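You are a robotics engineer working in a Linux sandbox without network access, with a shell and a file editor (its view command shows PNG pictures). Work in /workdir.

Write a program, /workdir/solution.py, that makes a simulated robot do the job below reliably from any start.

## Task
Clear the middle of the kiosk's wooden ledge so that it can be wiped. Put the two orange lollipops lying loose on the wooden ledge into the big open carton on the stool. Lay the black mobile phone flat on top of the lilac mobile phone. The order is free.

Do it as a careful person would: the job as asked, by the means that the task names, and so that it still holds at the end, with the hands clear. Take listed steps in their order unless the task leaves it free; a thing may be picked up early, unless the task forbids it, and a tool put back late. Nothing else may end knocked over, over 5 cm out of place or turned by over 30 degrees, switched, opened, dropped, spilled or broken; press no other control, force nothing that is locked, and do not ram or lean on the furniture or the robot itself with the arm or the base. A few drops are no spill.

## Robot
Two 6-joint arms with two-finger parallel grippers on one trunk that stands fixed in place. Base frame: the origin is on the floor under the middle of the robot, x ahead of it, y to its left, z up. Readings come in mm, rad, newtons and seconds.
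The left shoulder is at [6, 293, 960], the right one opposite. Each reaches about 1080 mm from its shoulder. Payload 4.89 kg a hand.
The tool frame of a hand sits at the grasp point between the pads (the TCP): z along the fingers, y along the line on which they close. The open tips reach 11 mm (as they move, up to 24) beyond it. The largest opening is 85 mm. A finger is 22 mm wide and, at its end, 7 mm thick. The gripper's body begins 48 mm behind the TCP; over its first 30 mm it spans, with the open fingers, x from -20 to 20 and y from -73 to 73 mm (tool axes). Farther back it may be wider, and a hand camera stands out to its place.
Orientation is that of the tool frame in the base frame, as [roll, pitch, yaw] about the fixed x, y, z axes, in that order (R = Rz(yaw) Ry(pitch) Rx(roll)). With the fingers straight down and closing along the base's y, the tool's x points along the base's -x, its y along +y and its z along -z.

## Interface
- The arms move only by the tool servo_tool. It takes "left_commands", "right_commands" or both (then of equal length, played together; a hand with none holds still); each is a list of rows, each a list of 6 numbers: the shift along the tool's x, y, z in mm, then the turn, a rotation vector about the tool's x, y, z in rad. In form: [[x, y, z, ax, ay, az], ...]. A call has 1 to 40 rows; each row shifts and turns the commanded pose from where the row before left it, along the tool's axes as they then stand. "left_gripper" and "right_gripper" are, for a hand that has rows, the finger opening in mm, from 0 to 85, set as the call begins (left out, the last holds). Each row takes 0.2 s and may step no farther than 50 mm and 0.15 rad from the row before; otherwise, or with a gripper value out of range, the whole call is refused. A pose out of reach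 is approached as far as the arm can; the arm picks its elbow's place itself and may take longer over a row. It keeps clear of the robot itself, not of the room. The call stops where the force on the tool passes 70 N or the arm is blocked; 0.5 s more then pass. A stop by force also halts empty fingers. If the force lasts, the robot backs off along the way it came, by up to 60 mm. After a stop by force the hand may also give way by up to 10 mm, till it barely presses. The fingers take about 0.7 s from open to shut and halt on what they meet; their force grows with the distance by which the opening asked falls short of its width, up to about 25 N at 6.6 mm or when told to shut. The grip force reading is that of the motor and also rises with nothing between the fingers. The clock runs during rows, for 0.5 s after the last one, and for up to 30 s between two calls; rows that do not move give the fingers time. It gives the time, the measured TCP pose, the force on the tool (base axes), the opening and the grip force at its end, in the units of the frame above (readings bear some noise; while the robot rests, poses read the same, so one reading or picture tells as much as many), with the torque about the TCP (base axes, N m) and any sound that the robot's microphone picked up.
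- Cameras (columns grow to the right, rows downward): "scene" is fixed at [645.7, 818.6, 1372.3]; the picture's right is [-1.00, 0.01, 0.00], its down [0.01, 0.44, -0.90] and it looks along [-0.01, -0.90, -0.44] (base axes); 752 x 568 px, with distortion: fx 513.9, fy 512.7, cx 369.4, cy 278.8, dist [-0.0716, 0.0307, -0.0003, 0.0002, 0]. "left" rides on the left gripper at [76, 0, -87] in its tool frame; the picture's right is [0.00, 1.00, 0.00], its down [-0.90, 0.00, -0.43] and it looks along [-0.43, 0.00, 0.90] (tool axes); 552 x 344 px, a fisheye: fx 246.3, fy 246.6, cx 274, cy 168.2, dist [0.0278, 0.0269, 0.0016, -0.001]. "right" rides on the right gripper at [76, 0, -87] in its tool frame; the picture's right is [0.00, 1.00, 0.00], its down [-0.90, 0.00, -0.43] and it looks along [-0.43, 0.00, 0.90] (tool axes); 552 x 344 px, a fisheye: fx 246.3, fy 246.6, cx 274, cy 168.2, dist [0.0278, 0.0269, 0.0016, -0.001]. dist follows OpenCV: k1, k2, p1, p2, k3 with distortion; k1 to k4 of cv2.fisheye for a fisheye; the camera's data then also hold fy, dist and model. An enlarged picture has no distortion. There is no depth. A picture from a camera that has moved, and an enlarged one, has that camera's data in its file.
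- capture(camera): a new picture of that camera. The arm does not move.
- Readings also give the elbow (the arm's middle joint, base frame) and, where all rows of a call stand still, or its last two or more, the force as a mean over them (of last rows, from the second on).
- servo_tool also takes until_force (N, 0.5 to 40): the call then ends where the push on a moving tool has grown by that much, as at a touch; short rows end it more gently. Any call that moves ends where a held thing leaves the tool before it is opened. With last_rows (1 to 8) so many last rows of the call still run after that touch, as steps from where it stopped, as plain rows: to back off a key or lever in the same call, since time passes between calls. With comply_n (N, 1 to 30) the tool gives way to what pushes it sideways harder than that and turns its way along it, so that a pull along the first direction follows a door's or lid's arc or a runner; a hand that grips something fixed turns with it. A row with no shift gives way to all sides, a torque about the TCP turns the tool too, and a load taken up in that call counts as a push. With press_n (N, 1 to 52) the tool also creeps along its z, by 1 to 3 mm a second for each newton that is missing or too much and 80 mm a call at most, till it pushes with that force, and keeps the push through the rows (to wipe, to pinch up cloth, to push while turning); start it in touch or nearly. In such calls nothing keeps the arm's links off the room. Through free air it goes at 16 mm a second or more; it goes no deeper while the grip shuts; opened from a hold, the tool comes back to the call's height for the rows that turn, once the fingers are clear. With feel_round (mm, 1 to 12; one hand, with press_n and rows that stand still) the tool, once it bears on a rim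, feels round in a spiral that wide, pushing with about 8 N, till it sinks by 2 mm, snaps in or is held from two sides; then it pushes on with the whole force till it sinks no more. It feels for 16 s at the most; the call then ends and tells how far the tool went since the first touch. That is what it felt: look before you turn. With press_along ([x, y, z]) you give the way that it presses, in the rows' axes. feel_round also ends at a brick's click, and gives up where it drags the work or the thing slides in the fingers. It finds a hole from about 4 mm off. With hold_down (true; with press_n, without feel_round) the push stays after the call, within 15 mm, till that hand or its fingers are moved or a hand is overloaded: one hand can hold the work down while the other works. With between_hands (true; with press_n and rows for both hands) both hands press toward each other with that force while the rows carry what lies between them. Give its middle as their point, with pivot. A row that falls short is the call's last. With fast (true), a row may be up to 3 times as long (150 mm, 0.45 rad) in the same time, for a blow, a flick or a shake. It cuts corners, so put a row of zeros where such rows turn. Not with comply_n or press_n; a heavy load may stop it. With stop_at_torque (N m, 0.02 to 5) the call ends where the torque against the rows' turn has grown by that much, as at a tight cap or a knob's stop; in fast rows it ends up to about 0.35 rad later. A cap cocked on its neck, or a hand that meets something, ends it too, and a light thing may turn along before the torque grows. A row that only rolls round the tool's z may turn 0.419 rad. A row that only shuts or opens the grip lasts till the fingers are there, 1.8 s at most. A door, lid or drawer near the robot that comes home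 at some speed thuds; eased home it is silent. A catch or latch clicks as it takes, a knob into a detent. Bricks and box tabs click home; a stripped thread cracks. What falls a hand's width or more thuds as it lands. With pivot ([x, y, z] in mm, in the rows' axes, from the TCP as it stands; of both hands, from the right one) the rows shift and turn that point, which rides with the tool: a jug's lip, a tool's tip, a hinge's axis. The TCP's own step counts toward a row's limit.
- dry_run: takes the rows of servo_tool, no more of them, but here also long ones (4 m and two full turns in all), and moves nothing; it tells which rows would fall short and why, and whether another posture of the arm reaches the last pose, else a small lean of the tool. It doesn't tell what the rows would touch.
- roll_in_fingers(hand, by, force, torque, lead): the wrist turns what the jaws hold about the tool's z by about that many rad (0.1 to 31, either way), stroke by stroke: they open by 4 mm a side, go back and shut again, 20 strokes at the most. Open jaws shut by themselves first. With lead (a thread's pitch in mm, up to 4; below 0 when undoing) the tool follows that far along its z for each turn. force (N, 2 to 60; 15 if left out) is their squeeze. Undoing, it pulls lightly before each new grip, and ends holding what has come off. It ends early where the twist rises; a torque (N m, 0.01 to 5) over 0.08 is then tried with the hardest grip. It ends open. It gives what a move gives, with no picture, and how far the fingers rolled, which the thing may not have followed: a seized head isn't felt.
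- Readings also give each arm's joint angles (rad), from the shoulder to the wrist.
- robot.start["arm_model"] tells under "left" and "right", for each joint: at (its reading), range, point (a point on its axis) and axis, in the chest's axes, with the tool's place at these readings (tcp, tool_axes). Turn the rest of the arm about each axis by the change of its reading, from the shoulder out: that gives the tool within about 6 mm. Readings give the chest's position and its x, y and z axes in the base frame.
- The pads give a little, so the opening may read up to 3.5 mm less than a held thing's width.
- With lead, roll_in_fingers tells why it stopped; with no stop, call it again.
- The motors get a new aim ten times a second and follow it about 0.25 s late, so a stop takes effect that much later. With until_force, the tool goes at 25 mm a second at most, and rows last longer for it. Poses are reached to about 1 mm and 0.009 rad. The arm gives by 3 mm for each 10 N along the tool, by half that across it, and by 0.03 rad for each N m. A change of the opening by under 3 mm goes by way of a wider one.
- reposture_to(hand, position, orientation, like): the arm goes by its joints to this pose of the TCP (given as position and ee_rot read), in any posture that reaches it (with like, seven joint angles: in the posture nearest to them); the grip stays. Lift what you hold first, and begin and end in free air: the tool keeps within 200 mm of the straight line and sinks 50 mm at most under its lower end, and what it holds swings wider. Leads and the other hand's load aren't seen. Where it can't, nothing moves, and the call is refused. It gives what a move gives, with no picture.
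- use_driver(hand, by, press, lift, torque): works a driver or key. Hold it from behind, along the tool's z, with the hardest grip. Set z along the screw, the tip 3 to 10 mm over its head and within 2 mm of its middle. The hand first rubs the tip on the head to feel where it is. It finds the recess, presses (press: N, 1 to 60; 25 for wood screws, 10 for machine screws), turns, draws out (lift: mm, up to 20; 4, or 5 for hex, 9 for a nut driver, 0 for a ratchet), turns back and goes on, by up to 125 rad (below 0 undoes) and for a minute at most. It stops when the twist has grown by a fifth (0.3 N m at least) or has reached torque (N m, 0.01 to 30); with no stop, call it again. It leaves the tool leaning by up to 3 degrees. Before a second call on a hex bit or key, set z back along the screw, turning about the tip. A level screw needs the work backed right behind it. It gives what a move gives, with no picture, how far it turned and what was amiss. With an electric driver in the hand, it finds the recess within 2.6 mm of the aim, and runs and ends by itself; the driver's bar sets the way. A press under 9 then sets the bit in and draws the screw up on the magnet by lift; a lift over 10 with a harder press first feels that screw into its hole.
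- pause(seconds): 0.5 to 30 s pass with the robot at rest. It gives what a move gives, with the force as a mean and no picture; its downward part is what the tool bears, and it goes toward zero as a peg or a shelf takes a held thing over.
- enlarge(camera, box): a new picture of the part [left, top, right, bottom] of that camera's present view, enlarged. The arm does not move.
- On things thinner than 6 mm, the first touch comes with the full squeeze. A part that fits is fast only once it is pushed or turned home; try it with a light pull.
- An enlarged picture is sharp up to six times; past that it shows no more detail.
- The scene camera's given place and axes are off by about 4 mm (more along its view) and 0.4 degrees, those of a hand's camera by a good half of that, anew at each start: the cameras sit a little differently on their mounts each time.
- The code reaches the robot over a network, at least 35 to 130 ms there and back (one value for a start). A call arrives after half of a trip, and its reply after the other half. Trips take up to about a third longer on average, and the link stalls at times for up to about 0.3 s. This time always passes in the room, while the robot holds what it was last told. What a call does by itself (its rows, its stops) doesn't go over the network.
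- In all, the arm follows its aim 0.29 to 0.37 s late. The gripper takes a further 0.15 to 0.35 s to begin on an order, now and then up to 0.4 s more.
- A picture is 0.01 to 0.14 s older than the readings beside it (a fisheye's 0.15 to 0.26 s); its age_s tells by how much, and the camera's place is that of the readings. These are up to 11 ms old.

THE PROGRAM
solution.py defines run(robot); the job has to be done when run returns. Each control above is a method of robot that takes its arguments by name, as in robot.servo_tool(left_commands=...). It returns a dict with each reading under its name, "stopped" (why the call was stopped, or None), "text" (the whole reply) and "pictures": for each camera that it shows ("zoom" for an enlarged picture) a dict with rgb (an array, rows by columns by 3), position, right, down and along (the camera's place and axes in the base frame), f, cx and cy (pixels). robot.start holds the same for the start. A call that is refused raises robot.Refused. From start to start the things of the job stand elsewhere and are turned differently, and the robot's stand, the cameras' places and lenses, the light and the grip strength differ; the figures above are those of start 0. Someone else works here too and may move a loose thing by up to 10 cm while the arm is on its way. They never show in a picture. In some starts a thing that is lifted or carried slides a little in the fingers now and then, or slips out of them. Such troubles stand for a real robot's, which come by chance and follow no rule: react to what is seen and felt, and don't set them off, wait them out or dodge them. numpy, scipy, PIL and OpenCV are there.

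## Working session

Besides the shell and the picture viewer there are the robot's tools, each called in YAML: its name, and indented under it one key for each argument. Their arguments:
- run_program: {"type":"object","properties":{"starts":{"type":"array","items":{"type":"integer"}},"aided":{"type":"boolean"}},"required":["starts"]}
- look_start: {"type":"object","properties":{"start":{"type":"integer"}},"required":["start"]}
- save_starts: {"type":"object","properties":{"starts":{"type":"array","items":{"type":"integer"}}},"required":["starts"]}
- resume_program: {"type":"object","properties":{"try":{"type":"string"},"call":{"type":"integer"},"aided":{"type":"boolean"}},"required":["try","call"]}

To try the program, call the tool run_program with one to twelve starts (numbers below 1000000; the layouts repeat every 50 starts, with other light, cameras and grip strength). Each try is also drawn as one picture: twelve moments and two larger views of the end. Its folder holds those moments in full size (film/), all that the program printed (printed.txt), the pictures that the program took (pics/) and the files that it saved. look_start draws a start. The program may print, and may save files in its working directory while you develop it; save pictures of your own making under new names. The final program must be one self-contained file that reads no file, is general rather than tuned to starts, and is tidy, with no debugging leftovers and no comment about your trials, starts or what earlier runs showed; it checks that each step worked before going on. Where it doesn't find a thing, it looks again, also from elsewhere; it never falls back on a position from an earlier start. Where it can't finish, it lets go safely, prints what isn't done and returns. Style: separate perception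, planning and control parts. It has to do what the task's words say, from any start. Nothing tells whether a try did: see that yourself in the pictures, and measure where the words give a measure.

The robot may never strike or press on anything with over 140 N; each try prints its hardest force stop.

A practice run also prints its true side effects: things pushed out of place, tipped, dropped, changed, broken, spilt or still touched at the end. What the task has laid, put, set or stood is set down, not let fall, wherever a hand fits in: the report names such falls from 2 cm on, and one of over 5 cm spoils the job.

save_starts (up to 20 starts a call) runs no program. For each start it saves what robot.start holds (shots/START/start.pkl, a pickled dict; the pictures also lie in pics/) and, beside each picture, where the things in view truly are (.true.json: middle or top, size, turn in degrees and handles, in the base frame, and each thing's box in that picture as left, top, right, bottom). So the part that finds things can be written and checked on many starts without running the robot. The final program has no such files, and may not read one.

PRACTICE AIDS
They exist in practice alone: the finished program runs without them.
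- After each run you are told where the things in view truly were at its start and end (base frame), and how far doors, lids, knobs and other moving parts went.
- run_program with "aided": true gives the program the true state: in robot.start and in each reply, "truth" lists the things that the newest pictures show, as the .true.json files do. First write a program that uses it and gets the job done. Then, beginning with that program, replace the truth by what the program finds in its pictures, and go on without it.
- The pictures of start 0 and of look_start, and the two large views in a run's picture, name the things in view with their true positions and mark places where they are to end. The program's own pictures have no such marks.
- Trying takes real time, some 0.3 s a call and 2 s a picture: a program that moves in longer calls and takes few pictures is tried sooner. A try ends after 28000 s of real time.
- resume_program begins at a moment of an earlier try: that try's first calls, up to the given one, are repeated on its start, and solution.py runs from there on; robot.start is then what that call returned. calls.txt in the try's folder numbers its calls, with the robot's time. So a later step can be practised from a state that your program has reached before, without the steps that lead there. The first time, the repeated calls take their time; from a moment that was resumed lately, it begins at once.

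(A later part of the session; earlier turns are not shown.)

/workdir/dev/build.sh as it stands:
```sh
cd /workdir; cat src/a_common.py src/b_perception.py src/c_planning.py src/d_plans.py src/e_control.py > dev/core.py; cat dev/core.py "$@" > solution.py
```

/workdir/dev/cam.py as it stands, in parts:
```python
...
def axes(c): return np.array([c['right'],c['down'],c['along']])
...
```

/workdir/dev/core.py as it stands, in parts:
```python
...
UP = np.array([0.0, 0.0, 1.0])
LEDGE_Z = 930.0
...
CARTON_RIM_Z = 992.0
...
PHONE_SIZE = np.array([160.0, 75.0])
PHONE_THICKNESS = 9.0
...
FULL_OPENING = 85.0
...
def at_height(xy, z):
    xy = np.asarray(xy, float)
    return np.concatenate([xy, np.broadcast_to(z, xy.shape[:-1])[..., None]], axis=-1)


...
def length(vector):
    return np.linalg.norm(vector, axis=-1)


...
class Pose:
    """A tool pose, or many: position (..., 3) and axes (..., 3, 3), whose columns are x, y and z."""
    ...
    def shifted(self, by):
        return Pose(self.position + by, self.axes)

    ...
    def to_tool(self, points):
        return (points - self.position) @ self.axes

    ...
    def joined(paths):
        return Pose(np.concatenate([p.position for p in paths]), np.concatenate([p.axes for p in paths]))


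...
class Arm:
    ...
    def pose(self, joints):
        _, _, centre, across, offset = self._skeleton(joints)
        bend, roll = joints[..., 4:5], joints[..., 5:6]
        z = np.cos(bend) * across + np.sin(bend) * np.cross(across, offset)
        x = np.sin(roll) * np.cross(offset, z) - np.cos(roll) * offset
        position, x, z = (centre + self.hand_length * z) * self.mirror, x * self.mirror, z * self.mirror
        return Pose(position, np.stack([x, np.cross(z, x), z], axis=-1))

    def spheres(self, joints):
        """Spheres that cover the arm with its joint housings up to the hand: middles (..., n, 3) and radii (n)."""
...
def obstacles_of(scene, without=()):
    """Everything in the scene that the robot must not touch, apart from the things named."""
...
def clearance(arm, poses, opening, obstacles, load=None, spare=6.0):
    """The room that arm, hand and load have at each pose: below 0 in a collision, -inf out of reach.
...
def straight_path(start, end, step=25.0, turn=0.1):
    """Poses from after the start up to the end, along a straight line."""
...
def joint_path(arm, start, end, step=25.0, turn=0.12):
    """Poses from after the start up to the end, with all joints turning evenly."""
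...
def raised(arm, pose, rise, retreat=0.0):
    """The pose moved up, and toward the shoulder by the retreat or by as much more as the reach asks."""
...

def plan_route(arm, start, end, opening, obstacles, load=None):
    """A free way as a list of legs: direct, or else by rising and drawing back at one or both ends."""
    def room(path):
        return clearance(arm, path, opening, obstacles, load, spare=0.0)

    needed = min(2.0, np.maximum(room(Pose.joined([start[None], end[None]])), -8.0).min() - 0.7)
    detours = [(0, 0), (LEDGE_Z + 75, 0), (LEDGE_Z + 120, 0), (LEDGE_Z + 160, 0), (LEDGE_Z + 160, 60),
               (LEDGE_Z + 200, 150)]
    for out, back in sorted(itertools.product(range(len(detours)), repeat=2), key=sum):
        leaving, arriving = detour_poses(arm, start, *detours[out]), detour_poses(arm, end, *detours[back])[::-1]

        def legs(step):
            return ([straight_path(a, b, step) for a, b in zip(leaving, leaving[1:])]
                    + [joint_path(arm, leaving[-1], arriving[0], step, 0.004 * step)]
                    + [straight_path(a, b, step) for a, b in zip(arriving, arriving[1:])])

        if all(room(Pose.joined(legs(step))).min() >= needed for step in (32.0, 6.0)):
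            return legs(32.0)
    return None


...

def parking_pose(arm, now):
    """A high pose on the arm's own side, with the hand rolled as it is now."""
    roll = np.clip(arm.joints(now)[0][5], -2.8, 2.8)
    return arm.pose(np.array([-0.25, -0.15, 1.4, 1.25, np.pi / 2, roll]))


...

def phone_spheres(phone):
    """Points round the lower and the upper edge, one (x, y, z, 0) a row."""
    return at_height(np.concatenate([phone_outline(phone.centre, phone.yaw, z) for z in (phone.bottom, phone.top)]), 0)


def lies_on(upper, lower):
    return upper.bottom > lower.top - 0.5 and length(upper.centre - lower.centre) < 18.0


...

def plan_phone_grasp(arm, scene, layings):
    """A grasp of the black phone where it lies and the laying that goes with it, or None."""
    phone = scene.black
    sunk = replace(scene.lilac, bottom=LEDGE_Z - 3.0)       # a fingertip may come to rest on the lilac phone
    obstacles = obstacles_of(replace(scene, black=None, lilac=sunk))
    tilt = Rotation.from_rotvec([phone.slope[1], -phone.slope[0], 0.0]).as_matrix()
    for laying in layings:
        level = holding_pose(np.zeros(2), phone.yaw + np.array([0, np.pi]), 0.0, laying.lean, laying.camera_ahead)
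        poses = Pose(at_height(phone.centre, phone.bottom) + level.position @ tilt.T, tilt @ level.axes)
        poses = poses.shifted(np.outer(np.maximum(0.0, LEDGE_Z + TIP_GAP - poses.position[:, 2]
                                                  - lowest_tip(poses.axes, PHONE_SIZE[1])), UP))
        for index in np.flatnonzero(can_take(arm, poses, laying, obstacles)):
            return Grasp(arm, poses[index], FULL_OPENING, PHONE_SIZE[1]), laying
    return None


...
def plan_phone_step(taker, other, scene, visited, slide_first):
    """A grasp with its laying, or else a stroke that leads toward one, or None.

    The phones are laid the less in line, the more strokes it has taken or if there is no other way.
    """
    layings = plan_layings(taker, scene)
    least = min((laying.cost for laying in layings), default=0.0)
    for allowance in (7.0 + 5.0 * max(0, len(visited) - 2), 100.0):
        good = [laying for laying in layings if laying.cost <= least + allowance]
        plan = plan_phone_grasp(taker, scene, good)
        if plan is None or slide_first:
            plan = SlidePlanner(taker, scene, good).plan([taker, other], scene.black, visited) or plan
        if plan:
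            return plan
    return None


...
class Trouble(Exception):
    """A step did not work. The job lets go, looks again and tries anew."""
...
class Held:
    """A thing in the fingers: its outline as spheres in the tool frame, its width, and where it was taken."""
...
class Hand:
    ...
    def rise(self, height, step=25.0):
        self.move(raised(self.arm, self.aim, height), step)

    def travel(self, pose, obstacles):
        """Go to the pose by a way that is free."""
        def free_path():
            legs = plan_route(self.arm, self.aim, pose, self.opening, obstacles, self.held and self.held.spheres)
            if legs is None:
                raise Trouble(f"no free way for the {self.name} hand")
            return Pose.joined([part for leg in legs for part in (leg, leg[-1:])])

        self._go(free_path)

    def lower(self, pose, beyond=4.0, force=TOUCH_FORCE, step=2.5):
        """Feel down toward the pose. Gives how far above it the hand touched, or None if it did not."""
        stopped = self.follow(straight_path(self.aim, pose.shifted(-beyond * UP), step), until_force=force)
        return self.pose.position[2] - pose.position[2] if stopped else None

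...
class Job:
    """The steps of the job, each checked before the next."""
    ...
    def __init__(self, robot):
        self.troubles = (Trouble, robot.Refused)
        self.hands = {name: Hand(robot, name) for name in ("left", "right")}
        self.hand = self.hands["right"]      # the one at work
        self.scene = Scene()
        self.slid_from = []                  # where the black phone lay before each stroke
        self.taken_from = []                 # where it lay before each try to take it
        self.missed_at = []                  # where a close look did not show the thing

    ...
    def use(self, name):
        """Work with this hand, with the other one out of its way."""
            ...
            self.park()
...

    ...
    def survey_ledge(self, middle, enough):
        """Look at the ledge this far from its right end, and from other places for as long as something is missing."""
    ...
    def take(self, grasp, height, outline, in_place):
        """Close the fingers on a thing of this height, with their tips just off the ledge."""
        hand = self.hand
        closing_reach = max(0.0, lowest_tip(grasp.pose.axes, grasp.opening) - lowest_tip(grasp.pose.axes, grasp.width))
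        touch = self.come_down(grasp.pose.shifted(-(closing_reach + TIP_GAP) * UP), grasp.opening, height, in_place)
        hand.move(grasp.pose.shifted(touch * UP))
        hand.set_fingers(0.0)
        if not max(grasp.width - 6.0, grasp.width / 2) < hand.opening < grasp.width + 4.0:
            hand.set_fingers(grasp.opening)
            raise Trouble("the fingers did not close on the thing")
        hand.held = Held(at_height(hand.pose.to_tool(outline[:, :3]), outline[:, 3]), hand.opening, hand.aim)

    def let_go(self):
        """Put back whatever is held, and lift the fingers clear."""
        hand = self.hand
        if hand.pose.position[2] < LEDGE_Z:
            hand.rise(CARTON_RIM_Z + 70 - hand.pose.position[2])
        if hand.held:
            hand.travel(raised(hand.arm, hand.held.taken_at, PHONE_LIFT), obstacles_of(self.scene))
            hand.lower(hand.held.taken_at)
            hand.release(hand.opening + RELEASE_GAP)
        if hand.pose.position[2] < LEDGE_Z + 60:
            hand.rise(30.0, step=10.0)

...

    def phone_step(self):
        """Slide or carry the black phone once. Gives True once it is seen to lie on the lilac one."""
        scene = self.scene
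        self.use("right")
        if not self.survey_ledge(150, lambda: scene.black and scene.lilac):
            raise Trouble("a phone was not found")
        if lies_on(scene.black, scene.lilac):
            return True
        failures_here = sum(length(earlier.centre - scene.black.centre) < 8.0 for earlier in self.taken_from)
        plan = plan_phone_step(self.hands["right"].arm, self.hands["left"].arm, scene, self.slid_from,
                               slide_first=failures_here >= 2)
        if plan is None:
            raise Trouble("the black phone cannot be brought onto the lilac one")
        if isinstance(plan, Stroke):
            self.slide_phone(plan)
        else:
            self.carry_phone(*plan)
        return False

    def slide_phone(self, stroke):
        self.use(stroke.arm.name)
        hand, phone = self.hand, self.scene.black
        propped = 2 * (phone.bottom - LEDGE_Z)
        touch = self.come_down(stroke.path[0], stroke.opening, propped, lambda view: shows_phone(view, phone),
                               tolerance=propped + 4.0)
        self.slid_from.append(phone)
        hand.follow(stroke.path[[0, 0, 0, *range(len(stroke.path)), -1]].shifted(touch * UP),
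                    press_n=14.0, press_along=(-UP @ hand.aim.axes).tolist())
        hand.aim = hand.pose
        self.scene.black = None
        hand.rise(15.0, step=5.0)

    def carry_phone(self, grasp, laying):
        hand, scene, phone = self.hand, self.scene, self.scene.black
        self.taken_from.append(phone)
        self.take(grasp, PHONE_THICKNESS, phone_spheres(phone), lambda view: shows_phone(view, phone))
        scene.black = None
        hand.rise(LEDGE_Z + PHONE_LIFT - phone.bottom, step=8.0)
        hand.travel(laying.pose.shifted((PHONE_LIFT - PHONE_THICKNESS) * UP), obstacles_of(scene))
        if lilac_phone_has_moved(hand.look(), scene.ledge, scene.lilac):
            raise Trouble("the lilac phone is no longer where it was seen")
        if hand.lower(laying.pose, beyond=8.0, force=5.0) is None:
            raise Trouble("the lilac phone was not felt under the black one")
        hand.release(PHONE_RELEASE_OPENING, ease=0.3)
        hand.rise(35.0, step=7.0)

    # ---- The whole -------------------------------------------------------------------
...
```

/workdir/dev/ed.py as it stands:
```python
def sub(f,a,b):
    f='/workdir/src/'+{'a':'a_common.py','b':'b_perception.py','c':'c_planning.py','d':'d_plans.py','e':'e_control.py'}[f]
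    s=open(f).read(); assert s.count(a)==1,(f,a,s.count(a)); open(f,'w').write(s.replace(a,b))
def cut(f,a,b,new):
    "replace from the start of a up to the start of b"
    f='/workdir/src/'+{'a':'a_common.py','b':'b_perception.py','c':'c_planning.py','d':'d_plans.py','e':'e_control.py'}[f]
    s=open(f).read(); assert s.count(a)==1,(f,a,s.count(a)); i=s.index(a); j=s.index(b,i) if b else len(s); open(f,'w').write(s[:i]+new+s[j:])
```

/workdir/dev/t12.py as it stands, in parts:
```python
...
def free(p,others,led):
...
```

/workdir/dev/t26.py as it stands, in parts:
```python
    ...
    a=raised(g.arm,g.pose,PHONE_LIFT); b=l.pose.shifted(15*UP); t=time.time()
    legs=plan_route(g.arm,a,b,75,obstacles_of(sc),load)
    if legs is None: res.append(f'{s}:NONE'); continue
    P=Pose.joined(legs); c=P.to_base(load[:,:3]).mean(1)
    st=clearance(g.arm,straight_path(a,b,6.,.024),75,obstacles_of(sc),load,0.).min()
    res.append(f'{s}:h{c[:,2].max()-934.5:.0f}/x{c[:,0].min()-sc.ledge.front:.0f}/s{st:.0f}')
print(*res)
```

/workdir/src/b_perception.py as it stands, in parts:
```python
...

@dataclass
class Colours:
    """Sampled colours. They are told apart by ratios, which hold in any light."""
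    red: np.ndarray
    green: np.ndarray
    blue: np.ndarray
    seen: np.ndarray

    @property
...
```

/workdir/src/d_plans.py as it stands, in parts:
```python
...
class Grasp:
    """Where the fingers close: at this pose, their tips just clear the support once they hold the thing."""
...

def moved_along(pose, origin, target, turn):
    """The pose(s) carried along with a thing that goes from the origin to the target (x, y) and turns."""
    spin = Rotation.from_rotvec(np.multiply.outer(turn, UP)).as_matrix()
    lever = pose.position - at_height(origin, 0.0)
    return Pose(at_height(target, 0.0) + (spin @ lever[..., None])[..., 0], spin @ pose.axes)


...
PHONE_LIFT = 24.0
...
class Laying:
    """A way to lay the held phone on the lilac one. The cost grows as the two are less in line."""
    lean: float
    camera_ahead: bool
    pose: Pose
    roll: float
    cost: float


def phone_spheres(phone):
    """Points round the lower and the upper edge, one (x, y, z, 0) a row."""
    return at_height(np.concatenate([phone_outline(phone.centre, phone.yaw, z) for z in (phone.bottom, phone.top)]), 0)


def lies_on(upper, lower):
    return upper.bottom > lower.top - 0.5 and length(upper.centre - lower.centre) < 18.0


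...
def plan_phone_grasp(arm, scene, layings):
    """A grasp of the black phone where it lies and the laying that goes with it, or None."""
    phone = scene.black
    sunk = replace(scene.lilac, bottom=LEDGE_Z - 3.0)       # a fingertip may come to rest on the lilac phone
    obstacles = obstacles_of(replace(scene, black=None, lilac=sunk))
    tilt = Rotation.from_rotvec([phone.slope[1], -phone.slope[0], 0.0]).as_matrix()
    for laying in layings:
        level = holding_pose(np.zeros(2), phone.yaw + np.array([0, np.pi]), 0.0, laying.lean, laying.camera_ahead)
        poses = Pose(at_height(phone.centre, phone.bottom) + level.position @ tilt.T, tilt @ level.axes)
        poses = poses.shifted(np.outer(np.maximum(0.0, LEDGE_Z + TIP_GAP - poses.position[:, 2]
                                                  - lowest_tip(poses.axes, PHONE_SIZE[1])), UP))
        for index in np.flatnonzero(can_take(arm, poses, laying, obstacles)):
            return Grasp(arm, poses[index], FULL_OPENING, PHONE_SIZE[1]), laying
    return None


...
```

```bash
cd /workdir && python3 - <<'EOF'
import sys; sys.path.insert(0,'dev')
from ed import *
cut('d','def plan_route(','def parking_pose','''def plan_route(arm, start, end, opening, obstacles, load=None, ways=None):
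    """The first of the ways that is free, as a list of legs, or None.

    A way is a list of poses from the start on and one up to the end. The joints turn evenly between the two.
    """
    def room(path):
        return clearance(arm, path, opening, obstacles, load, spare=0.0)

    needed = min(2.0, np.maximum(room(Pose.joined([start[None], end[None]])), -8.0).min() - 0.7)
    for leaving, arriving in (ways or rising_ways)(arm, start, end):
        def legs(step):
            return ([straight_path(a, b, step, 0.004 * step) for a, b in zip(leaving, leaving[1:])]
                    + [joint_path(arm, leaving[-1], arriving[0], step, 0.004 * step)]
                    + [straight_path(a, b, step, 0.004 * step) for a, b in zip(arriving, arriving[1:])])

        if all(room(Pose.joined(legs(step))).min() >= needed for step in (32.0, 6.0)):
            return legs(32.0)
    return None


''')
sub('d','def plan_route(arm, start, end, opening, obstacles, load=None, ways=None):','''def rising_ways(arm, start, end):
    """The direct way, then ways that rise and draw back more and more at one or both ends."""
    def detour(pose, height, retreat):
        poses = [pose]
        if height > pose.position[2]:
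            poses.append(raised(arm, pose, height - pose.position[2]))
        if retreat:
            poses.append(raised(arm, poses[-1], 0.0, retreat))
        return poses

    detours = [(0, 0), (LEDGE_Z + 75, 0), (LEDGE_Z + 120, 0), (LEDGE_Z + 160, 0), (LEDGE_Z + 160, 60),
               (LEDGE_Z + 200, 150)]
    for out, back in sorted(itertools.product(range(len(detours)), repeat=2), key=sum):
        yield detour(start, *detours[out]), detour(end, *detours[back])[::-1]


def level_ways(arm, start, end):
    """Ways that stay low, so that what slips does not fall far. They swerve, or turn sooner or later."""
    yield [start], [end]
    spin = Rotation.from_matrix(start.axes.T @ end.axes).as_rotvec()
    swerves = np.array([(0, 0, 0), (-20, 0, 0), (0, 30, 0), (20, 0, 0), (-35, 30, 0)]) * arm.mirror
    for swerve, shift, turn in itertools.product(swerves, (1.0, 0.6, 0.3, 0.0), (1.0, 0.7, 0.35, 0.0)):
        yield [start, Pose(start.position + shift * (end.position - start.position) + swerve,
                           start.axes @ Rotation.from_rotvec(turn * spin).as_matrix())], [end]


def plan_route(arm, start, end, opening, obstacles, load=None, ways=rising_ways):''')
sub('d','(ways or rising_ways)(arm','ways(arm')
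EOF
sh dev/build.sh dev/harness.py; sed -i 's/obstacles_of(sc),load)$/obstacles_of(sc),load,level_ways)/; s#/s{st:.0f}#/t{time.time()-t:.1f}#' dev/t26.py; python3 dev/t26.py
```

```text
0:h24/x75/t0.1 1:h24/x95/t0.0 2:h24/x88/t0.0 3:h24/x95/t0.0 4:h24/x95/t0.0 5:h24/x78/t0.1 6:h24/x95/t0.0 7:h25/x95/t0.0 8:h24/x85/t0.0 9:h24/x89/t0.0 10:h24/x85/t0.0 11:h24/x75/t0.1 12:h24/x95/t0.0 13:h26/x95/t0.0 14:h25/x87/t0.0 15:h24/x84/t0.0 16:h24/x95/t0.0 17:h24/x75/t0.1 18:h24/x84/t0.0 19:h24/x75/t0.1 20:h25/x95/t0.0 21:h26/x91/t0.0 22:h24/x93/t0.0 23:h24/x89/t0.0 24:h24/x77/t0.0 25:h24/x75/t0.1 26:h24/x75/t0.1 27:h24/x87/t0.0 28:h24/x89/t0.0 29:h24/x69/t0.1 0:h24/x95/t0.0 1:h24/x95/t0.0 2:h24/x86/t0.0 3:h24/x95/t0.0 4:h24/x95/t0.0 5:h24/x95/t0.0 6:h24/x93/t0.0 7:h24/x87/t0.0 8:h24/x91/t0.0 9:h24/x89/t0.0 10:h24/x72/t0.1 11:NONE 12:h24/x95/t0.0 13:h25/x95/t0.0 14:h25/x87/t0.0 15:h24/x91/t0.0 16:h24/x93/t0.0 17:h24/x95/t0.0 18:h24/x95/t0.0 19:h24/x75/t0.1 20:h25/x95/t0.0 21:h26/x91/t0.0 22:h24/x95/t0.0 23:h24/x95/t0.0 24:h27/x77/t0.0 25:h25/x95/t0.0 26:h24/x95/t0.0 27:h24/x87/t0.0 28:h24/x91/t0.0 29:h24/x70/t0.0
```

```bash
cd /workdir && python3 - <<'EOF'
import sys; sys.path.insert(0,'dev')
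from ed import *
sub('d',"(20, 0, 0), (-35, 30, 0)])","(20, 0, 0), (-35, 30, 0), (-35, 0, 0)])")
sub('d','''def lies_on(upper, lower):''','''def as_load(spheres, pose):
    """The spheres in the tool frame of a hand that takes hold at this pose."""
    return at_height(pose.to_tool(spheres[:, :3]), spheres[:, 3])


def lies_on(upper, lower):''')
sub('d','''            return Grasp(arm, poses[index], FULL_OPENING, PHONE_SIZE[1]), laying
''','''            if plan_route(arm, raised(arm, poses[index], LEDGE_Z + PHONE_LIFT - phone.bottom), laying.above,
                          PHONE_SIZE[1], obstacles, as_load(phone_spheres(phone), poses[index]), level_ways):
                return Grasp(arm, poses[index], FULL_OPENING, PHONE_SIZE[1]), laying
''')
sub('d','''    roll: float
    cost: float
''','''    roll: float
    cost: float

    @property
    def above(self):
        return self.pose.shifted((PHONE_LIFT - PHONE_THICKNESS) * UP)
''')
cut('e','    def travel(self','            if legs is None:','''    def travel(self, pose, obstacles, stay_low=False):
        """Go to the pose by a way that is free."""
        def free_path():
            problem = self.arm, self.aim, pose, self.opening, obstacles, self.held and self.held.spheres
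            legs = (stay_low and plan_route(*problem, level_ways)) or plan_route(*problem, rising_ways)
''')
sub('d','load=None, ways=rising_ways):','load, ways):')
sub('e',"Held(at_height(hand.pose.to_tool(outline[:, :3]), outline[:, 3]), hand","Held(as_load(outline, hand.pose), hand")
sub('e',"hand.travel(laying.pose.shifted((PHONE_LIFT - PHONE_THICKNESS) * UP), obstacles_of(scene))","hand.travel(laying.above, obstacles_of(scene), stay_low=True)")
sub('e',"hand.held.taken_at, PHONE_LIFT), obstacles_of(self.scene))","hand.held.taken_at, PHONE_LIFT), obstacles_of(self.scene),\n                        stay_low=hand.pose.position[2] < CARTON_RIM_Z)")
# as_load belongs with the general grasp helpers
s=open('src/d_plans.py').read(); i=s.index('def as_load'); j=s.index('def lies_on'); blk=s[i:j]; s=s[:i]+s[j:]; k=s.index('def moved_along'); open('src/d_plans.py','w').write(s[:k]+blk+s[k:])
EOF
sh dev/build.sh dev/harness.py; (python3 dev/t12.py 1000 60 > /tmp/a.txt & python3 dev/t12.py 1060 60 > /tmp/b.txt; wait; cat /tmp/a.txt /tmp/b.txt)
```

```text
[13 34 11  2]
1081 [50. 50.] lilac(944,-183,15) (897,-18,15) FAIL t8.4
[15 37  5  2  0  0  0  0  0  1]
```

run_program:
  starts: [216,200,202,205,210,211,219,229]
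  aided: true

```text
start 216: the program ran to its end; ended at 270 s after 129 calls; force stops 0; side effects: none; picture: runs/037_start216/film.png
truly, at the start (base frame, mm): lollipop middle [984.0, 191.0, 939.0], turned -15.0 degrees; big carton top [684.0, 86.0, 684.0], turned -80.0 degrees; lollipop middle [965.0, 147.0, 939.0], turned -30.0 degrees; mobile phone middle [1006.0, -47.0, 934.0], turned -164.0 degrees; mobile phone middle [995.0, -195.0, 934.0], turned -90.0 degrees
truly, at the end (base frame, mm): lollipop middle [670.0, 101.0, 694.0], turned 132.0 degrees; mobile phone middle [995.0, -195.0, 943.0], turned 90.0 degrees; mobile phone middle [996.0, -194.0, 934.0], turned -89.0 degrees; beige rag middle [752.0, 279.0, 923.0], its own corners [[676.0, 315.0, 807.0], [665.0, 233.0, 904.0], [824.0, 249.0, 879.0], [839.0, 299.0, 844.0]], 24% lying open
truly, parts that move: brass door key turns from -35 (shut) to 100 (open) degrees: -0 at the start, -0 to -0 on the way, -0 at the end; steel door key turns from -35 (shut) to 100 (open) degrees: 0 at the start, 0 to 0 on the way, 0 at the end
Setback: the held thing slipped out of the fingers
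Done: the middle of the ledge is clear.

start 200: the program ran to its end; ended at 227 s after 116 calls; force stops 0; side effects: none; picture: runs/037_start200/film.png
truly, at the start (base frame, mm): lollipop middle [934.0, 141.0, 939.0], turned -15.0 degrees; big carton top [634.0, 36.0, 684.0], turned -80.0 degrees; lollipop middle [915.0, 97.0, 939.0], turned -30.0 degrees; mobile phone middle [949.0, -109.0, 934.0], turned 110.0 degrees; mobile phone middle [945.0, -245.0, 934.0], turned -90.0 degrees
truly, at the end (base frame, mm): mobile phone middle [945.0, -244.0, 943.0], turned 86.0 degrees; mobile phone middle [945.0, -245.0, 934.0], turned -90.0 degrees; lollipop middle [937.0, 413.0, 1251.0], turned 3.0 degrees; wrapped bonbon middle [896.0, -456.0, 1305.0], turned 90.0 degrees; lollipop middle [931.0, 420.0, 1238.0], turned -35.0 degrees; wrapped bonbon middle [896.0, -439.0, 1192.0], turned -95.0 degrees; wrapped bonbon middle [903.0, -480.0, 1283.0], turned -54.0 degrees; wrapped bonbon middle [894.0, -519.0, 1279.0], turned -90.0 degrees; wrapped bonbon middle [898.0, -490.0, 1193.0], turned -87.0 degrees; beige rag middle [702.0, 229.0, 923.0], its own corners [[626.0, 265.0, 807.0], [615.0, 183.0, 904.0], [774.0, 199.0, 879.0], [789.0, 249.0, 844.0]], 24% lying open; lollipop middle [939.0, 498.0, 1237.0], turned 0.0 degrees; wrapped bonbon middle [915.0, -445.0, 1283.0], turned 0.0 degrees; lollipop middle [932.0, 531.0, 1263.0], turned 18.0 degrees; lollipop middle [929.0, 402.0, 1145.0], turned 16.0 degrees; wrapped bonbon middle [911.0, -429.0, 1166.0], turned 179.0 degrees; lollipop middle [957.0, 414.0, 1224.0], turned 25.0 degrees
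truly, parts that move: brass door key turns from -35 (shut) to 100 (open) degrees: -0 at the start, -0 to -0 on the way, -0 at the end; steel door key turns from -35 (shut) to 100 (open) degrees: 0 at the start, 0 to 0 on the way, 0 at the end
Setback: the thing is no longer where it was seen
Done: the middle of the ledge is clear.

start 202: the program ran to its end; ended at 235 s after 111 calls; force stops 0; side effects: none; picture: runs/037_start202/film.png
truly, at the start (base frame, mm): lollipop middle [934.0, 141.0, 939.0], turned -15.0 degrees; big carton top [634.0, 36.0, 684.0], turned -80.0 degrees; lollipop middle [915.0, 97.0, 939.0], turned -30.0 degrees; mobile phone middle [910.0, -66.0, 934.0], turned -166.0 degrees; mobile phone middle [945.0, -245.0, 934.0], turned -90.0 degrees; beige rag middle [702.0, 229.0, 923.0], its own corners [[626.0, 265.0, 807.0], [615.0, 183.0, 904.0], [774.0, 199.0, 879.0], [789.0, 249.0, 844.0]], 24% lying open; big carton middle [542.0, 44.0, 836.0], turned -80.0 degrees
truly, at the end (base frame, mm): lollipop middle [682.0, -36.0, 694.0], turned -9.0 degrees; mobile phone middle [945.0, -245.0, 943.0], turned -94.0 degrees; mobile phone middle [945.0, -245.0, 934.0], turned -90.0 degrees; wrapped bonbon middle [896.0, -456.0, 1305.0], turned 90.0 degrees; wrapped bonbon middle [896.0, -439.0, 1192.0], turned -95.0 degrees; lollipop middle [937.0, 413.0, 1251.0], turned 3.0 degrees; wrapped bonbon middle [903.0, -480.0, 1283.0], turned -54.0 degrees; lollipop middle [931.0, 420.0, 1238.0], turned -35.0 degrees; wrapped bonbon middle [898.0, -490.0, 1193.0], turned -87.0 degrees; wrapped bonbon middle [915.0, -445.0, 1283.0], turned 0.0 degrees; wrapped bonbon middle [911.0, -429.0, 1166.0], turned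 179.0 degrees; beige rag middle [703.0, 229.0, 923.0], its own corners [[626.0, 265.0, 807.0], [616.0, 183.0, 904.0], [774.0, 198.0, 879.0], [790.0, 249.0, 844.0]], 24% lying open; lollipop middle [929.0, 402.0, 1145.0], turned 16.0 degrees; lollipop middle [935.0, 435.0, 1124.0], turned 22.0 degrees; wrapped bonbon middle [933.0, -448.0, 1189.0], turned 157.0 degrees
truly, parts that move: brass door key turns from -35 (shut) to 100 (open) degrees: -0 at the start, -0 to -0 on the way, -0 at the end; steel door key turns from -35 (shut) to 100 (open) degrees: 0 at the start, 0 to 0 on the way, 0 at the end
Done: the middle of the ledge is clear.

start 205: the program ran to its end; ended at 223 s after 110 calls; force stops 0; side effects: none; picture: runs/037_start205/film.png
truly, at the start (base frame, mm): lollipop middle [884.0, 141.0, 939.0], turned -15.0 degrees; big carton top [584.0, 36.0, 684.0], turned -80.0 degrees; lollipop middle [865.0, 97.0, 939.0], turned -30.0 degrees; mobile phone middle [918.0, -103.0, 934.0], turned 175.0 degrees; mobile phone middle [895.0, -245.0, 934.0], turned -90.0 degrees; wrapped bonbon middle [846.0, -439.0, 1192.0], turned -95.0 degrees; wrapped bonbon middle [861.0, -429.0, 1166.0], turned 179.0 degrees; wrapped bonbon middle [846.0, -456.0, 1305.0], turned 90.0 degrees; wrapped bonbon middle [850.0, -477.0, 1166.0], turned 101.0 degrees; wrapped bonbon middle [848.0, -490.0, 1193.0], turned -87.0 degrees; wrapped bonbon middle [865.0, -445.0, 1283.0], turned 0.0 degrees; wrapped bonbon middle [853.0, -480.0, 1283.0], turned -54.0 degrees; wrapped bonbon middle [883.0, -448.0, 1189.0], turned 157.0 degrees; beige rag middle [652.0, 229.0, 923.0], its own corners [[576.0, 265.0, 807.0], [565.0, 183.0, 904.0],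 [724.0, 199.0, 879.0], [739.0, 249.0, 844.0]], 24% lying open; wrapped bonbon middle [880.0, -471.0, 1168.0], turned -87.0 degrees; wrapped bonbon middle [844.0, -519.0, 1279.0], turned -90.0 degrees
truly, at the end (base frame, mm): mobile phone middle [894.0, -246.0, 943.0], turned 90.0 degrees; mobile phone middle [895.0, -245.0, 934.0], turned -90.0 degrees; lollipop middle [887.0, 413.0, 1251.0], turned 3.0 degrees; lollipop middle [881.0, 420.0, 1238.0], turned -35.0 degrees; lollipop middle [889.0, 498.0, 1237.0], turned 0.0 degrees; lollipop middle [882.0, 531.0, 1263.0], turned 18.0 degrees; lollipop middle [879.0, 402.0, 1145.0], turned 16.0 degrees; lollipop middle [885.0, 435.0, 1124.0], turned 22.0 degrees; lollipop middle [908.0, 496.0, 1237.0], turned 37.0 degrees; lollipop middle [873.0, 418.0, 1255.0], turned 138.0 degrees; lollipop middle [879.0, 501.0, 1114.0], turned 48.0 degrees; beige rag middle [652.0, 229.0, 923.0], its own corners [[576.0, 265.0, 807.0], [565.0, 183.0, 904.0], [724.0, 199.0, 879.0], [739.0, 249.0, 844.0]], 24% lying open; lollipop middle [927.0, 427.0, 1238.0], turned -8.0 degrees; mint box middle [881.0, 494.0, 1378.0], turned -90.0 degrees; lollipop middle [885.0, 412.0, 1239.0], turned 152.0 degrees; lollipop middle [924.0, 518.0, 1259.0], turned 31.0 degrees
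truly, parts that move: brass door key turns from -35 (shut) to 100 (open) degrees: -0 at the start, -0 to -0 on the way, -0 at the end; steel door key turns from -35 (shut) to 100 (open) degrees: 0 at the start, 0 to 0 on the way, 0 at the end
Done: the middle of the ledge is clear.

start 210: the program ran to its end; ended at 225 s after 111 calls; force stops 0; side effects: none; picture: runs/037_start210/film.png
truly, at the start (base frame, mm): lollipop middle [934.0, 141.0, 939.0], turned -15.0 degrees; big carton top [634.0, 36.0, 684.0], turned -80.0 degrees; lollipop middle [915.0, 97.0, 939.0], turned -30.0 degrees; mobile phone middle [911.0, -91.0, 934.0], turned 12.0 degrees; mobile phone middle [945.0, -245.0, 934.0], turned -90.0 degrees; beige rag middle [702.0, 229.0, 923.0], its own corners [[626.0, 265.0, 807.0], [615.0, 183.0, 904.0], [774.0, 199.0, 879.0], [789.0, 249.0, 844.0]], 24% lying open; big carton middle [542.0, 44.0, 836.0], turned -80.0 degrees
truly, at the end (base frame, mm): mobile phone middle [945.0, -227.0, 943.0], turned -83.0 degrees; mobile phone middle [945.0, -245.0, 934.0], turned -90.0 degrees; wrapped bonbon middle [896.0, -456.0, 1305.0], turned 90.0 degrees; wrapped bonbon middle [896.0, -439.0, 1192.0], turned -95.0 degrees; lollipop middle [937.0, 413.0, 1251.0], turned 3.0 degrees; lollipop middle [931.0, 420.0, 1238.0], turned -35.0 degrees; wrapped bonbon middle [903.0, -480.0, 1283.0], turned -54.0 degrees; wrapped bonbon middle [894.0, -519.0, 1279.0], turned -90.0 degrees; wrapped bonbon middle [898.0, -490.0, 1193.0], turned -87.0 degrees; wrapped bonbon middle [915.0, -445.0, 1283.0], turned 0.0 degrees; beige rag middle [704.0, 228.0, 923.0], its own corners [[627.0, 264.0, 807.0], [616.0, 182.0, 904.0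], [775.0, 197.0, 879.0], [791.0, 248.0, 844.0]], 24% lying open; wrapped bonbon middle [911.0, -429.0, 1166.0], turned 179.0 degrees; lollipop middle [939.0, 498.0, 1237.0], turned 0.0 degrees; lollipop middle [932.0, 531.0, 1263.0], turned 18.0 degrees; lollipop middle [929.0, 402.0, 1145.0], turned 16.0 degrees; lollipop middle [957.0, 414.0, 1224.0], turned 25.0 degrees
truly, parts that move: brass door key turns from -35 (shut) to 100 (open) degrees: -0 at the start, -0 to -0 on the way, -0 at the end; steel door key turns from -35 (shut) to 100 (open) degrees: 0 at the start, 0 to 0 on the way, 0 at the end
Setback: the thing is no longer where it was seen
Setback: the held thing slipped out of the fingers
Done: the middle of the ledge is clear.

start 211: the program ran to its end; ended at 192 s after 97 calls; force stops 0; side effects: none; picture: runs/037_start211/film.png
truly, at the start (base frame, mm): lollipop middle [884.0, 191.0, 939.0], turned -15.0 degrees; big carton top [584.0, 86.0, 684.0], turned -80.0 degrees; lollipop middle [865.0, 148.0, 939.0], turned -30.0 degrees; mobile phone middle [896.0, -56.0, 934.0], turned 100.0 degrees; mobile phone middle [895.0, -195.0, 934.0], turned -90.0 degrees; beige rag middle [652.0, 279.0, 923.0], its own corners [[576.0, 315.0, 807.0], [565.0, 233.0, 904.0], [724.0, 249.0, 879.0], [739.0, 300.0, 844.0]], 24% lying open
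truly, at the end (base frame, mm): mobile phone middle [896.0, -191.0, 943.0], turned 90.0 degrees; mobile phone middle [895.0, -195.0, 934.0], turned -90.0 degrees; wrapped bonbon middle [846.0, -406.0, 1305.0], turned 90.0 degrees; wrapped bonbon middle [844.0, -469.0, 1279.0], turned -90.0 degrees; wrapped bonbon middle [846.0, -389.0, 1192.0], turned -95.0 degrees; wrapped bonbon middle [853.0, -430.0, 1283.0], turned -54.0 degrees; wrapped bonbon middle [848.0, -440.0, 1193.0], turned -87.0 degrees; wrapped bonbon middle [850.0, -426.0, 1166.0], turned 101.0 degrees; lollipop middle [887.0, 463.0, 1251.0], turned 3.0 degrees; wrapped bonbon middle [865.0, -395.0, 1283.0], turned 0.0 degrees; lollipop middle [881.0, 471.0, 1238.0], turned -35.0 degrees; wrapped bonbon middle [861.0, -379.0, 1166.0], turned 179.0 degrees; wrapped bonbon middle [856.0, -490.0, 1195.0], turned -61.0 degrees; wrapped bonbon middle [861.0, -488.0, 1169.0], turned -3.0 degrees; beige rag middle [652.0, 279.0, 923.0], its own corners [[576.0, 315.0, 807.0], [565.0, 233.0, 904.0], [724.0, 249.0, 879.0], [739.0, 300.0, 844.0]], 24% lying open; lollipop middle [879.0, 452.0, 1145.0], turned 16.0 degrees
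truly, parts that move: brass door key turns from -35 (shut) to 100 (open) degrees: -0 at the start, -0 to -0 on the way, -0 at the end; steel door key turns from -35 (shut) to 100 (open) degrees: 0 at the start, 0 to 0 on the way, 0 at the end
Done: the middle of the ledge is clear.

start 219: the program ran to its end; ended at 226 s after 110 calls; force stops 0; side effects: none; picture: runs/037_start219/film.png
truly, at the start (base frame, mm): lollipop middle [884.0, 141.0, 939.0], turned -15.0 degrees; big carton top [584.0, 36.0, 684.0], turned -80.0 degrees; lollipop middle [865.0, 98.0, 939.0], turned -30.0 degrees; mobile phone middle [892.0, -70.0, 934.0], turned 114.0 degrees; mobile phone middle [895.0, -245.0, 934.0], turned -90.0 degrees
truly, at the end (base frame, mm): lollipop middle [622.0, -3.0, 694.0], turned -39.0 degrees; mobile phone middle [895.0, -245.0, 943.0], turned 90.0 degrees; mobile phone middle [895.0, -245.0, 934.0], turned -90.0 degrees; wrapped bonbon middle [846.0, -456.0, 1305.0], turned 90.0 degrees; wrapped bonbon middle [846.0, -439.0, 1192.0], turned -95.0 degrees; lollipop middle [887.0, 413.0, 1251.0], turned 3.0 degrees; lollipop middle [881.0, 421.0, 1238.0], turned -35.0 degrees; wrapped bonbon middle [853.0, -480.0, 1283.0], turned -54.0 degrees; wrapped bonbon middle [844.0, -519.0, 1279.0], turned -90.0 degrees; wrapped bonbon middle [848.0, -490.0, 1193.0], turned -87.0 degrees; wrapped bonbon middle [865.0, -445.0, 1283.0], turned 0.0 degrees; wrapped bonbon middle [850.0, -476.0, 1166.0], turned 101.0 degrees; lollipop middle [889.0, 498.0, 1237.0], turned 0.0 degrees; wrapped bonbon middle [861.0, -429.0, 1166.0], turned 179.0 degrees; lollipop middle [879.0, 402.0, 1145.0], turned 16.0 degrees; lollipop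 middle [906.0, 414.0, 1224.0], turned 25.0 degrees
truly, parts that move: brass door key turns from -35 (shut) to 100 (open) degrees: -0 at the start, -0 to -0 on the way, -0 at the end; steel door key turns from -35 (shut) to 100 (open) degrees: 0 at the start, 0 to 0 on the way, 0 at the end
Done: the middle of the ledge is clear.

start 229: the program ran to its end; ended at 222 s after 111 calls; force stops 0; side effects: none; picture: runs/037_start229/film.png
truly, at the start (base frame, mm): lollipop middle [934.0, 191.0, 939.0], turned -15.0 degrees; big carton top [634.0, 86.0, 684.0], turned -80.0 degrees; lollipop middle [915.0, 147.0, 939.0], turned -30.0 degrees; mobile phone middle [972.0, -57.0, 934.0], turned 12.0 degrees; mobile phone middle [945.0, -195.0, 934.0], turned -90.0 degrees; beige rag middle [702.0, 279.0, 923.0], its own corners [[626.0, 315.0, 807.0], [615.0, 233.0, 904.0], [774.0, 249.0, 879.0], [789.0, 299.0, 844.0]], 24% lying open
truly, at the end (base frame, mm): mobile phone middle [946.0, -195.0, 943.0], turned 86.0 degrees; mobile phone middle [945.0, -195.0, 934.0], turned -90.0 degrees; wrapped bonbon middle [896.0, -406.0, 1305.0], turned 90.0 degrees; wrapped bonbon middle [896.0, -389.0, 1192.0], turned -95.0 degrees; beige rag middle [702.0, 279.0, 923.0], its own corners [[626.0, 315.0, 807.0], [615.0, 233.0, 904.0], [774.0, 249.0, 879.0], [790.0, 299.0, 844.0]], 24% lying open; wrapped bonbon middle [903.0, -430.0, 1283.0], turned -54.0 degrees; wrapped bonbon middle [898.0, -440.0, 1193.0], turned -87.0 degrees; wrapped bonbon middle [900.0, -427.0, 1166.0], turned 101.0 degrees; lollipop middle [937.0, 463.0, 1251.0], turned 3.0 degrees; wrapped bonbon middle [915.0, -395.0, 1283.0], turned 0.0 degrees; wrapped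 bonbon middle [911.0, -379.0, 1166.0], turned 179.0 degrees; lollipop middle [931.0, 470.0, 1238.0], turned -35.0 degrees; lollipop middle [929.0, 452.0, 1145.0], turned 16.0 degrees; lollipop middle [957.0, 464.0, 1224.0], turned 25.0 degrees; wrapped bonbon middle [934.0, -427.0, 1304.0], turned 25.0 degrees; wrapped bonbon middle [933.0, -398.0, 1189.0], turned 157.0 degrees
truly, parts that move: brass door key turns from -35 (shut) to 100 (open) degrees: -0 at the start, -0 to -0 on the way, -0 at the end; steel door key turns from -35 (shut) to 100 (open) degrees: 0 at the start, 0 to 0 on the way, 0 at the end
Done: the middle of the ledge is clear.
```

```bash
cd /workdir && python3 - <<'EOF'
import sys; sys.path.insert(0,'dev')
from ed import *
cut('e','    def phone_step(self):','    def slide_phone(','''    def phone_step(self):
        """Slide or carry the black phone once. Gives True once it is seen to lie on the lilac one.

        If it only got there by slipping out of the fingers, it is laid anew where the hand can take it.
        """
        scene = self.scene
        self.use("right")
        if not self.survey_ledge(150, lambda: scene.black and scene.lilac):
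            raise Trouble("a phone was not found")
        stacked = lies_on(scene.black, scene.lilac)
        if stacked and self.phone_was_laid:
            return True
        failures_here = sum(length(earlier.centre - scene.black.centre) < 8.0 for earlier in self.taken_from)
        plan = plan_phone_step(self.hands["right"].arm, self.hands["left"].arm, scene, self.slid_from,
                               slide_first=failures_here >= 2)
        if isinstance(plan, Carry):
            self.carry_phone(plan.grasp, plan.laying)
        elif stacked:
            return True
        elif isinstance(plan, Stroke):
            self.slide_phone(plan)
        else:
            raise Trouble("the black phone cannot be brought onto the lilac one")
        return False

''')
sub('e',"""        hand.rise(35.0, step=7.0)
""","""        self.phone_was_laid = True
        hand.rise(35.0, step=7.0)
""")
sub('e',"""        self.missed_at = [] ""","""        self.phone_was_laid = False
        self.missed_at = [] """)
sub('d',"return Grasp(arm, poses[index], FULL_OPENING, PHONE_SIZE[1]), laying","return Carry(Grasp(arm, poses[index], FULL_OPENING, PHONE_SIZE[1]), laying)")
sub('d','''def phone_spheres(phone):''','''@dataclass
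class Carry:
    """A grasp of the black phone and the laying that goes with it."""
    grasp: Grasp
    laying: Laying


def phone_spheres(phone):''')
sub('d','''def plan_phone_grasp(arm, scene, layings):
    """A grasp of the black phone where it lies and the laying that goes with it, or None."""''','''def plan_carry(arm, scene, layings):
    """A way to take the black phone where it lies and bring it to one of the layings, or None."""''')
sub('d',"plan = plan_phone_grasp(","plan = plan_carry(")
sub('d','"""A grasp with its laying, or else a stroke','"""A carry, or else a stroke')
sub('d',"length(upper.centre - lower.centre) < 18.0","length(upper.centre - lower.centre) < 20.0")
EOF
cat > dev/relay.py <<'EOF'

_cp=Job.carry_phone
def _cp2(self,g,l):
    n=_ST['c']=_ST.get('c',0)+1
    if n<=2:
        rng=np.random.default_rng(int(self.hand.pose.position[0]*1000))
        l=replace(l,pose=l.pose.shifted(np.array([rng.uniform(-8,0),rng.uniform(0,15),0])))
    _cp(self,g,l)
    if n<=2: self.phone_was_laid=False
Job.carry_phone=_cp2
Job.lollipop_step=lambda self: True
EOF
sh dev/build.sh dev/harness.py dev/relay.py; cat dev/moves.py
```

```text
import sys,pickle,numpy as np,re
# print the looks at which the truth of phones / lollipops changed, and trouble lines
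for r in sys.argv[1:]:
    print('==',r); last=None; prev=[]
    for l in open(f'runs/{r}/trace.txt'):
        l=l.rstrip()
        if l.startswith(' LOOK'):
            head,rest=l.split('[',1); now=set(eval('['+rest))
            if last is None: print(l); last=now
            else:
                new=[t for t in now-last if not any(t[0]==o[0] and max(abs(a-b) for a,b in zip(t[1:],o[1:]))<2 for o in last)]
                if new: print(head,'after',prev[-1].split()[0],new)
                last|=now
        elif l.startswith('  #'):
            prev.append(l)
            if 'blocked' in l or 'reach' in l or 'passed' in l or 'thud' in l: print(l[:260])
        elif not l.startswith('   '): print(l[:200])
```

run_program:
  starts: [220,214,212,228,209]
  aided: true

```text
start 220: the program ran to its end; ended at 145 s after 81 calls; force stops 0; side effects: none; picture: runs/038_start220/film.png
truly, at the start (base frame, mm): lollipop middle [984.0, 141.0, 939.0], turned -15.0 degrees; big carton top [684.0, 36.0, 684.0], turned -80.0 degrees; lollipop middle [965.0, 97.0, 939.0], turned -30.0 degrees; mobile phone middle [998.0, -89.0, 934.0], turned 87.0 degrees; mobile phone middle [995.0, -245.0, 934.0], turned -90.0 degrees
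truly, at the end (base frame, mm): lollipop middle [984.0, 141.0, 939.0], turned -15.0 degrees; big carton top [684.0, 36.0, 684.0], turned -80.0 degrees; lollipop middle [965.0, 97.0, 939.0], turned -30.0 degrees; mobile phone middle [995.0, -245.0, 943.0], turned 90.0 degrees; mobile phone middle [995.0, -244.0, 934.0], turned -90.0 degrees
truly, parts that move: brass door key turns from -35 (shut) to 100 (open) degrees: -0 at the start, -0 to -0 on the way, -0 at the end; steel door key turns from -35 (shut) to 100 (open) degrees: 0 at the start, 0 to 0 on the way, 0 at the end
Done: the middle of the ledge is clear.

start 214: the program ran to its end; ended at 233 s after 114 calls; force stops 0; side effects: none; picture: runs/038_start214/film.png
truly, at the start (base frame, mm): lollipop middle [984.0, 191.0, 939.0], turned -15.0 degrees; big carton top [684.0, 86.0, 684.0], turned -80.0 degrees; lollipop middle [965.0, 148.0, 939.0], turned -30.0 degrees; mobile phone middle [1028.0, 59.0, 934.0], turned 90.0 degrees; mobile phone middle [987.0, -171.0, 934.0], turned -92.0 degrees; beige rag middle [752.0, 279.0, 923.0], its own corners [[676.0, 315.0, 807.0], [665.0, 233.0, 904.0], [824.0, 249.0, 879.0], [839.0, 300.0, 844.0]], 24% lying open
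truly, at the end (base frame, mm): lollipop middle [984.0, 191.0, 939.0], turned -15.0 degrees; lollipop middle [965.0, 148.0, 939.0], turned -30.0 degrees; mobile phone middle [987.0, -173.0, 943.0], turned 87.0 degrees; mobile phone middle [987.0, -174.0, 934.0], turned -93.0 degrees; beige rag middle [752.0, 279.0, 923.0], its own corners [[676.0, 315.0, 807.0], [665.0, 233.0, 904.0], [824.0, 249.0, 879.0], [839.0, 300.0, 844.0]], 24% lying open
truly, parts that move: brass door key turns from -35 (shut) to 100 (open) degrees: -0 at the start, -0 to -0 on the way, -0 at the end; steel door key turns from -35 (shut) to 100 (open) degrees: 0 at the start, 0 to 0 on the way, 0 at the end
Setback: the thing is no longer where it was seen
Setback: the held thing slipped out of the fingers
Setback: the thing is no longer where it was seen
Done: the middle of the ledge is clear.

start 212: the program ran to its end; ended at 167 s after 94 calls; force stops 0; side effects: none; picture: runs/038_start212/film.png
truly, at the start (base frame, mm): lollipop middle [984.0, 141.0, 939.0], turned -15.0 degrees; big carton top [684.0, 36.0, 684.0], turned -80.0 degrees; lollipop middle [965.0, 97.0, 939.0], turned -30.0 degrees; mobile phone middle [994.0, -72.0, 934.0], turned -149.0 degrees; mobile phone middle [995.0, -245.0, 934.0], turned -90.0 degrees
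truly, at the end (base frame, mm): lollipop middle [984.0, 141.0, 939.0], turned -15.0 degrees; big carton top [684.0, 36.0, 684.0], turned -80.0 degrees; lollipop middle [965.0, 97.0, 939.0], turned -30.0 degrees; mobile phone middle [995.0, -245.0, 943.0], turned -90.0 degrees; mobile phone middle [996.0, -244.0, 934.0], turned -90.0 degrees
truly, parts that move: brass door key turns from -35 (shut) to 100 (open) degrees: -0 at the start, -0 to -0 on the way, -0 at the end; steel door key turns from -35 (shut) to 100 (open) degrees: 0 at the start, 0 to 0 on the way, 0 at the end
Done: the middle of the ledge is clear.

start 228: the program ran to its end; ended at 165 s after 95 calls; force stops 0; side effects: none; picture: runs/038_start228/film.png
truly, at the start (base frame, mm): lollipop middle [984.0, 141.0, 939.0], turned -15.0 degrees; big carton top [684.0, 36.0, 684.0], turned -80.0 degrees; lollipop middle [965.0, 97.0, 939.0], turned -30.0 degrees; mobile phone middle [982.0, -62.0, 934.0], turned 163.0 degrees; mobile phone middle [995.0, -245.0, 934.0], turned -90.0 degrees
truly, at the end (base frame, mm): lollipop middle [984.0, 141.0, 939.0], turned -15.0 degrees; lollipop middle [965.0, 97.0, 939.0], turned -30.0 degrees; mobile phone middle [994.0, -245.0, 943.0], turned 89.0 degrees; mobile phone middle [995.0, -241.0, 934.0], turned -89.0 degrees
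truly, parts that move: brass door key turns from -35 (shut) to 100 (open) degrees: -0 at the start, -0 to -0 on the way, -0 at the end
Done: the middle of the ledge is clear.

start 209: the program ran to its end; ended at 527 s after 259 calls; force stops 0; side effects: none; picture: runs/038_start209/film.png
truly, at the start (base frame, mm): lollipop middle [984.0, 191.0, 939.0], turned -15.0 degrees; big carton top [684.0, 86.0, 684.0], turned -80.0 degrees; lollipop middle [965.0, 147.0, 939.0], turned -30.0 degrees; mobile phone middle [1022.0, 30.0, 934.0], turned 88.0 degrees; mobile phone middle [989.0, -127.0, 934.0], turned -139.0 degrees
truly, at the end (base frame, mm): lollipop middle [984.0, 191.0, 939.0], turned -15.0 degrees; lollipop middle [965.0, 147.0, 939.0], turned -30.0 degrees; mobile phone middle [982.0, -122.0, 943.0], turned 50.0 degrees; mobile phone middle [989.0, -127.0, 934.0], turned -139.0 degrees; beige rag middle [752.0, 279.0, 923.0], its own corners [[676.0, 315.0, 807.0], [665.0, 233.0, 904.0], [824.0, 249.0, 879.0], [839.0, 299.0, 844.0]], 24% lying open
truly, parts that move: brass door key turns from -35 (shut) to 100 (open) degrees: -0 at the start, -0 to -0 on the way, -0 at the end; steel door key turns from -35 (shut) to 100 (open) degrees: 0 at the start, 0 to 0 on the way, 0 at the end
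Setback: the thing is no longer where it was seen
Done: the middle of the ledge is clear.
```

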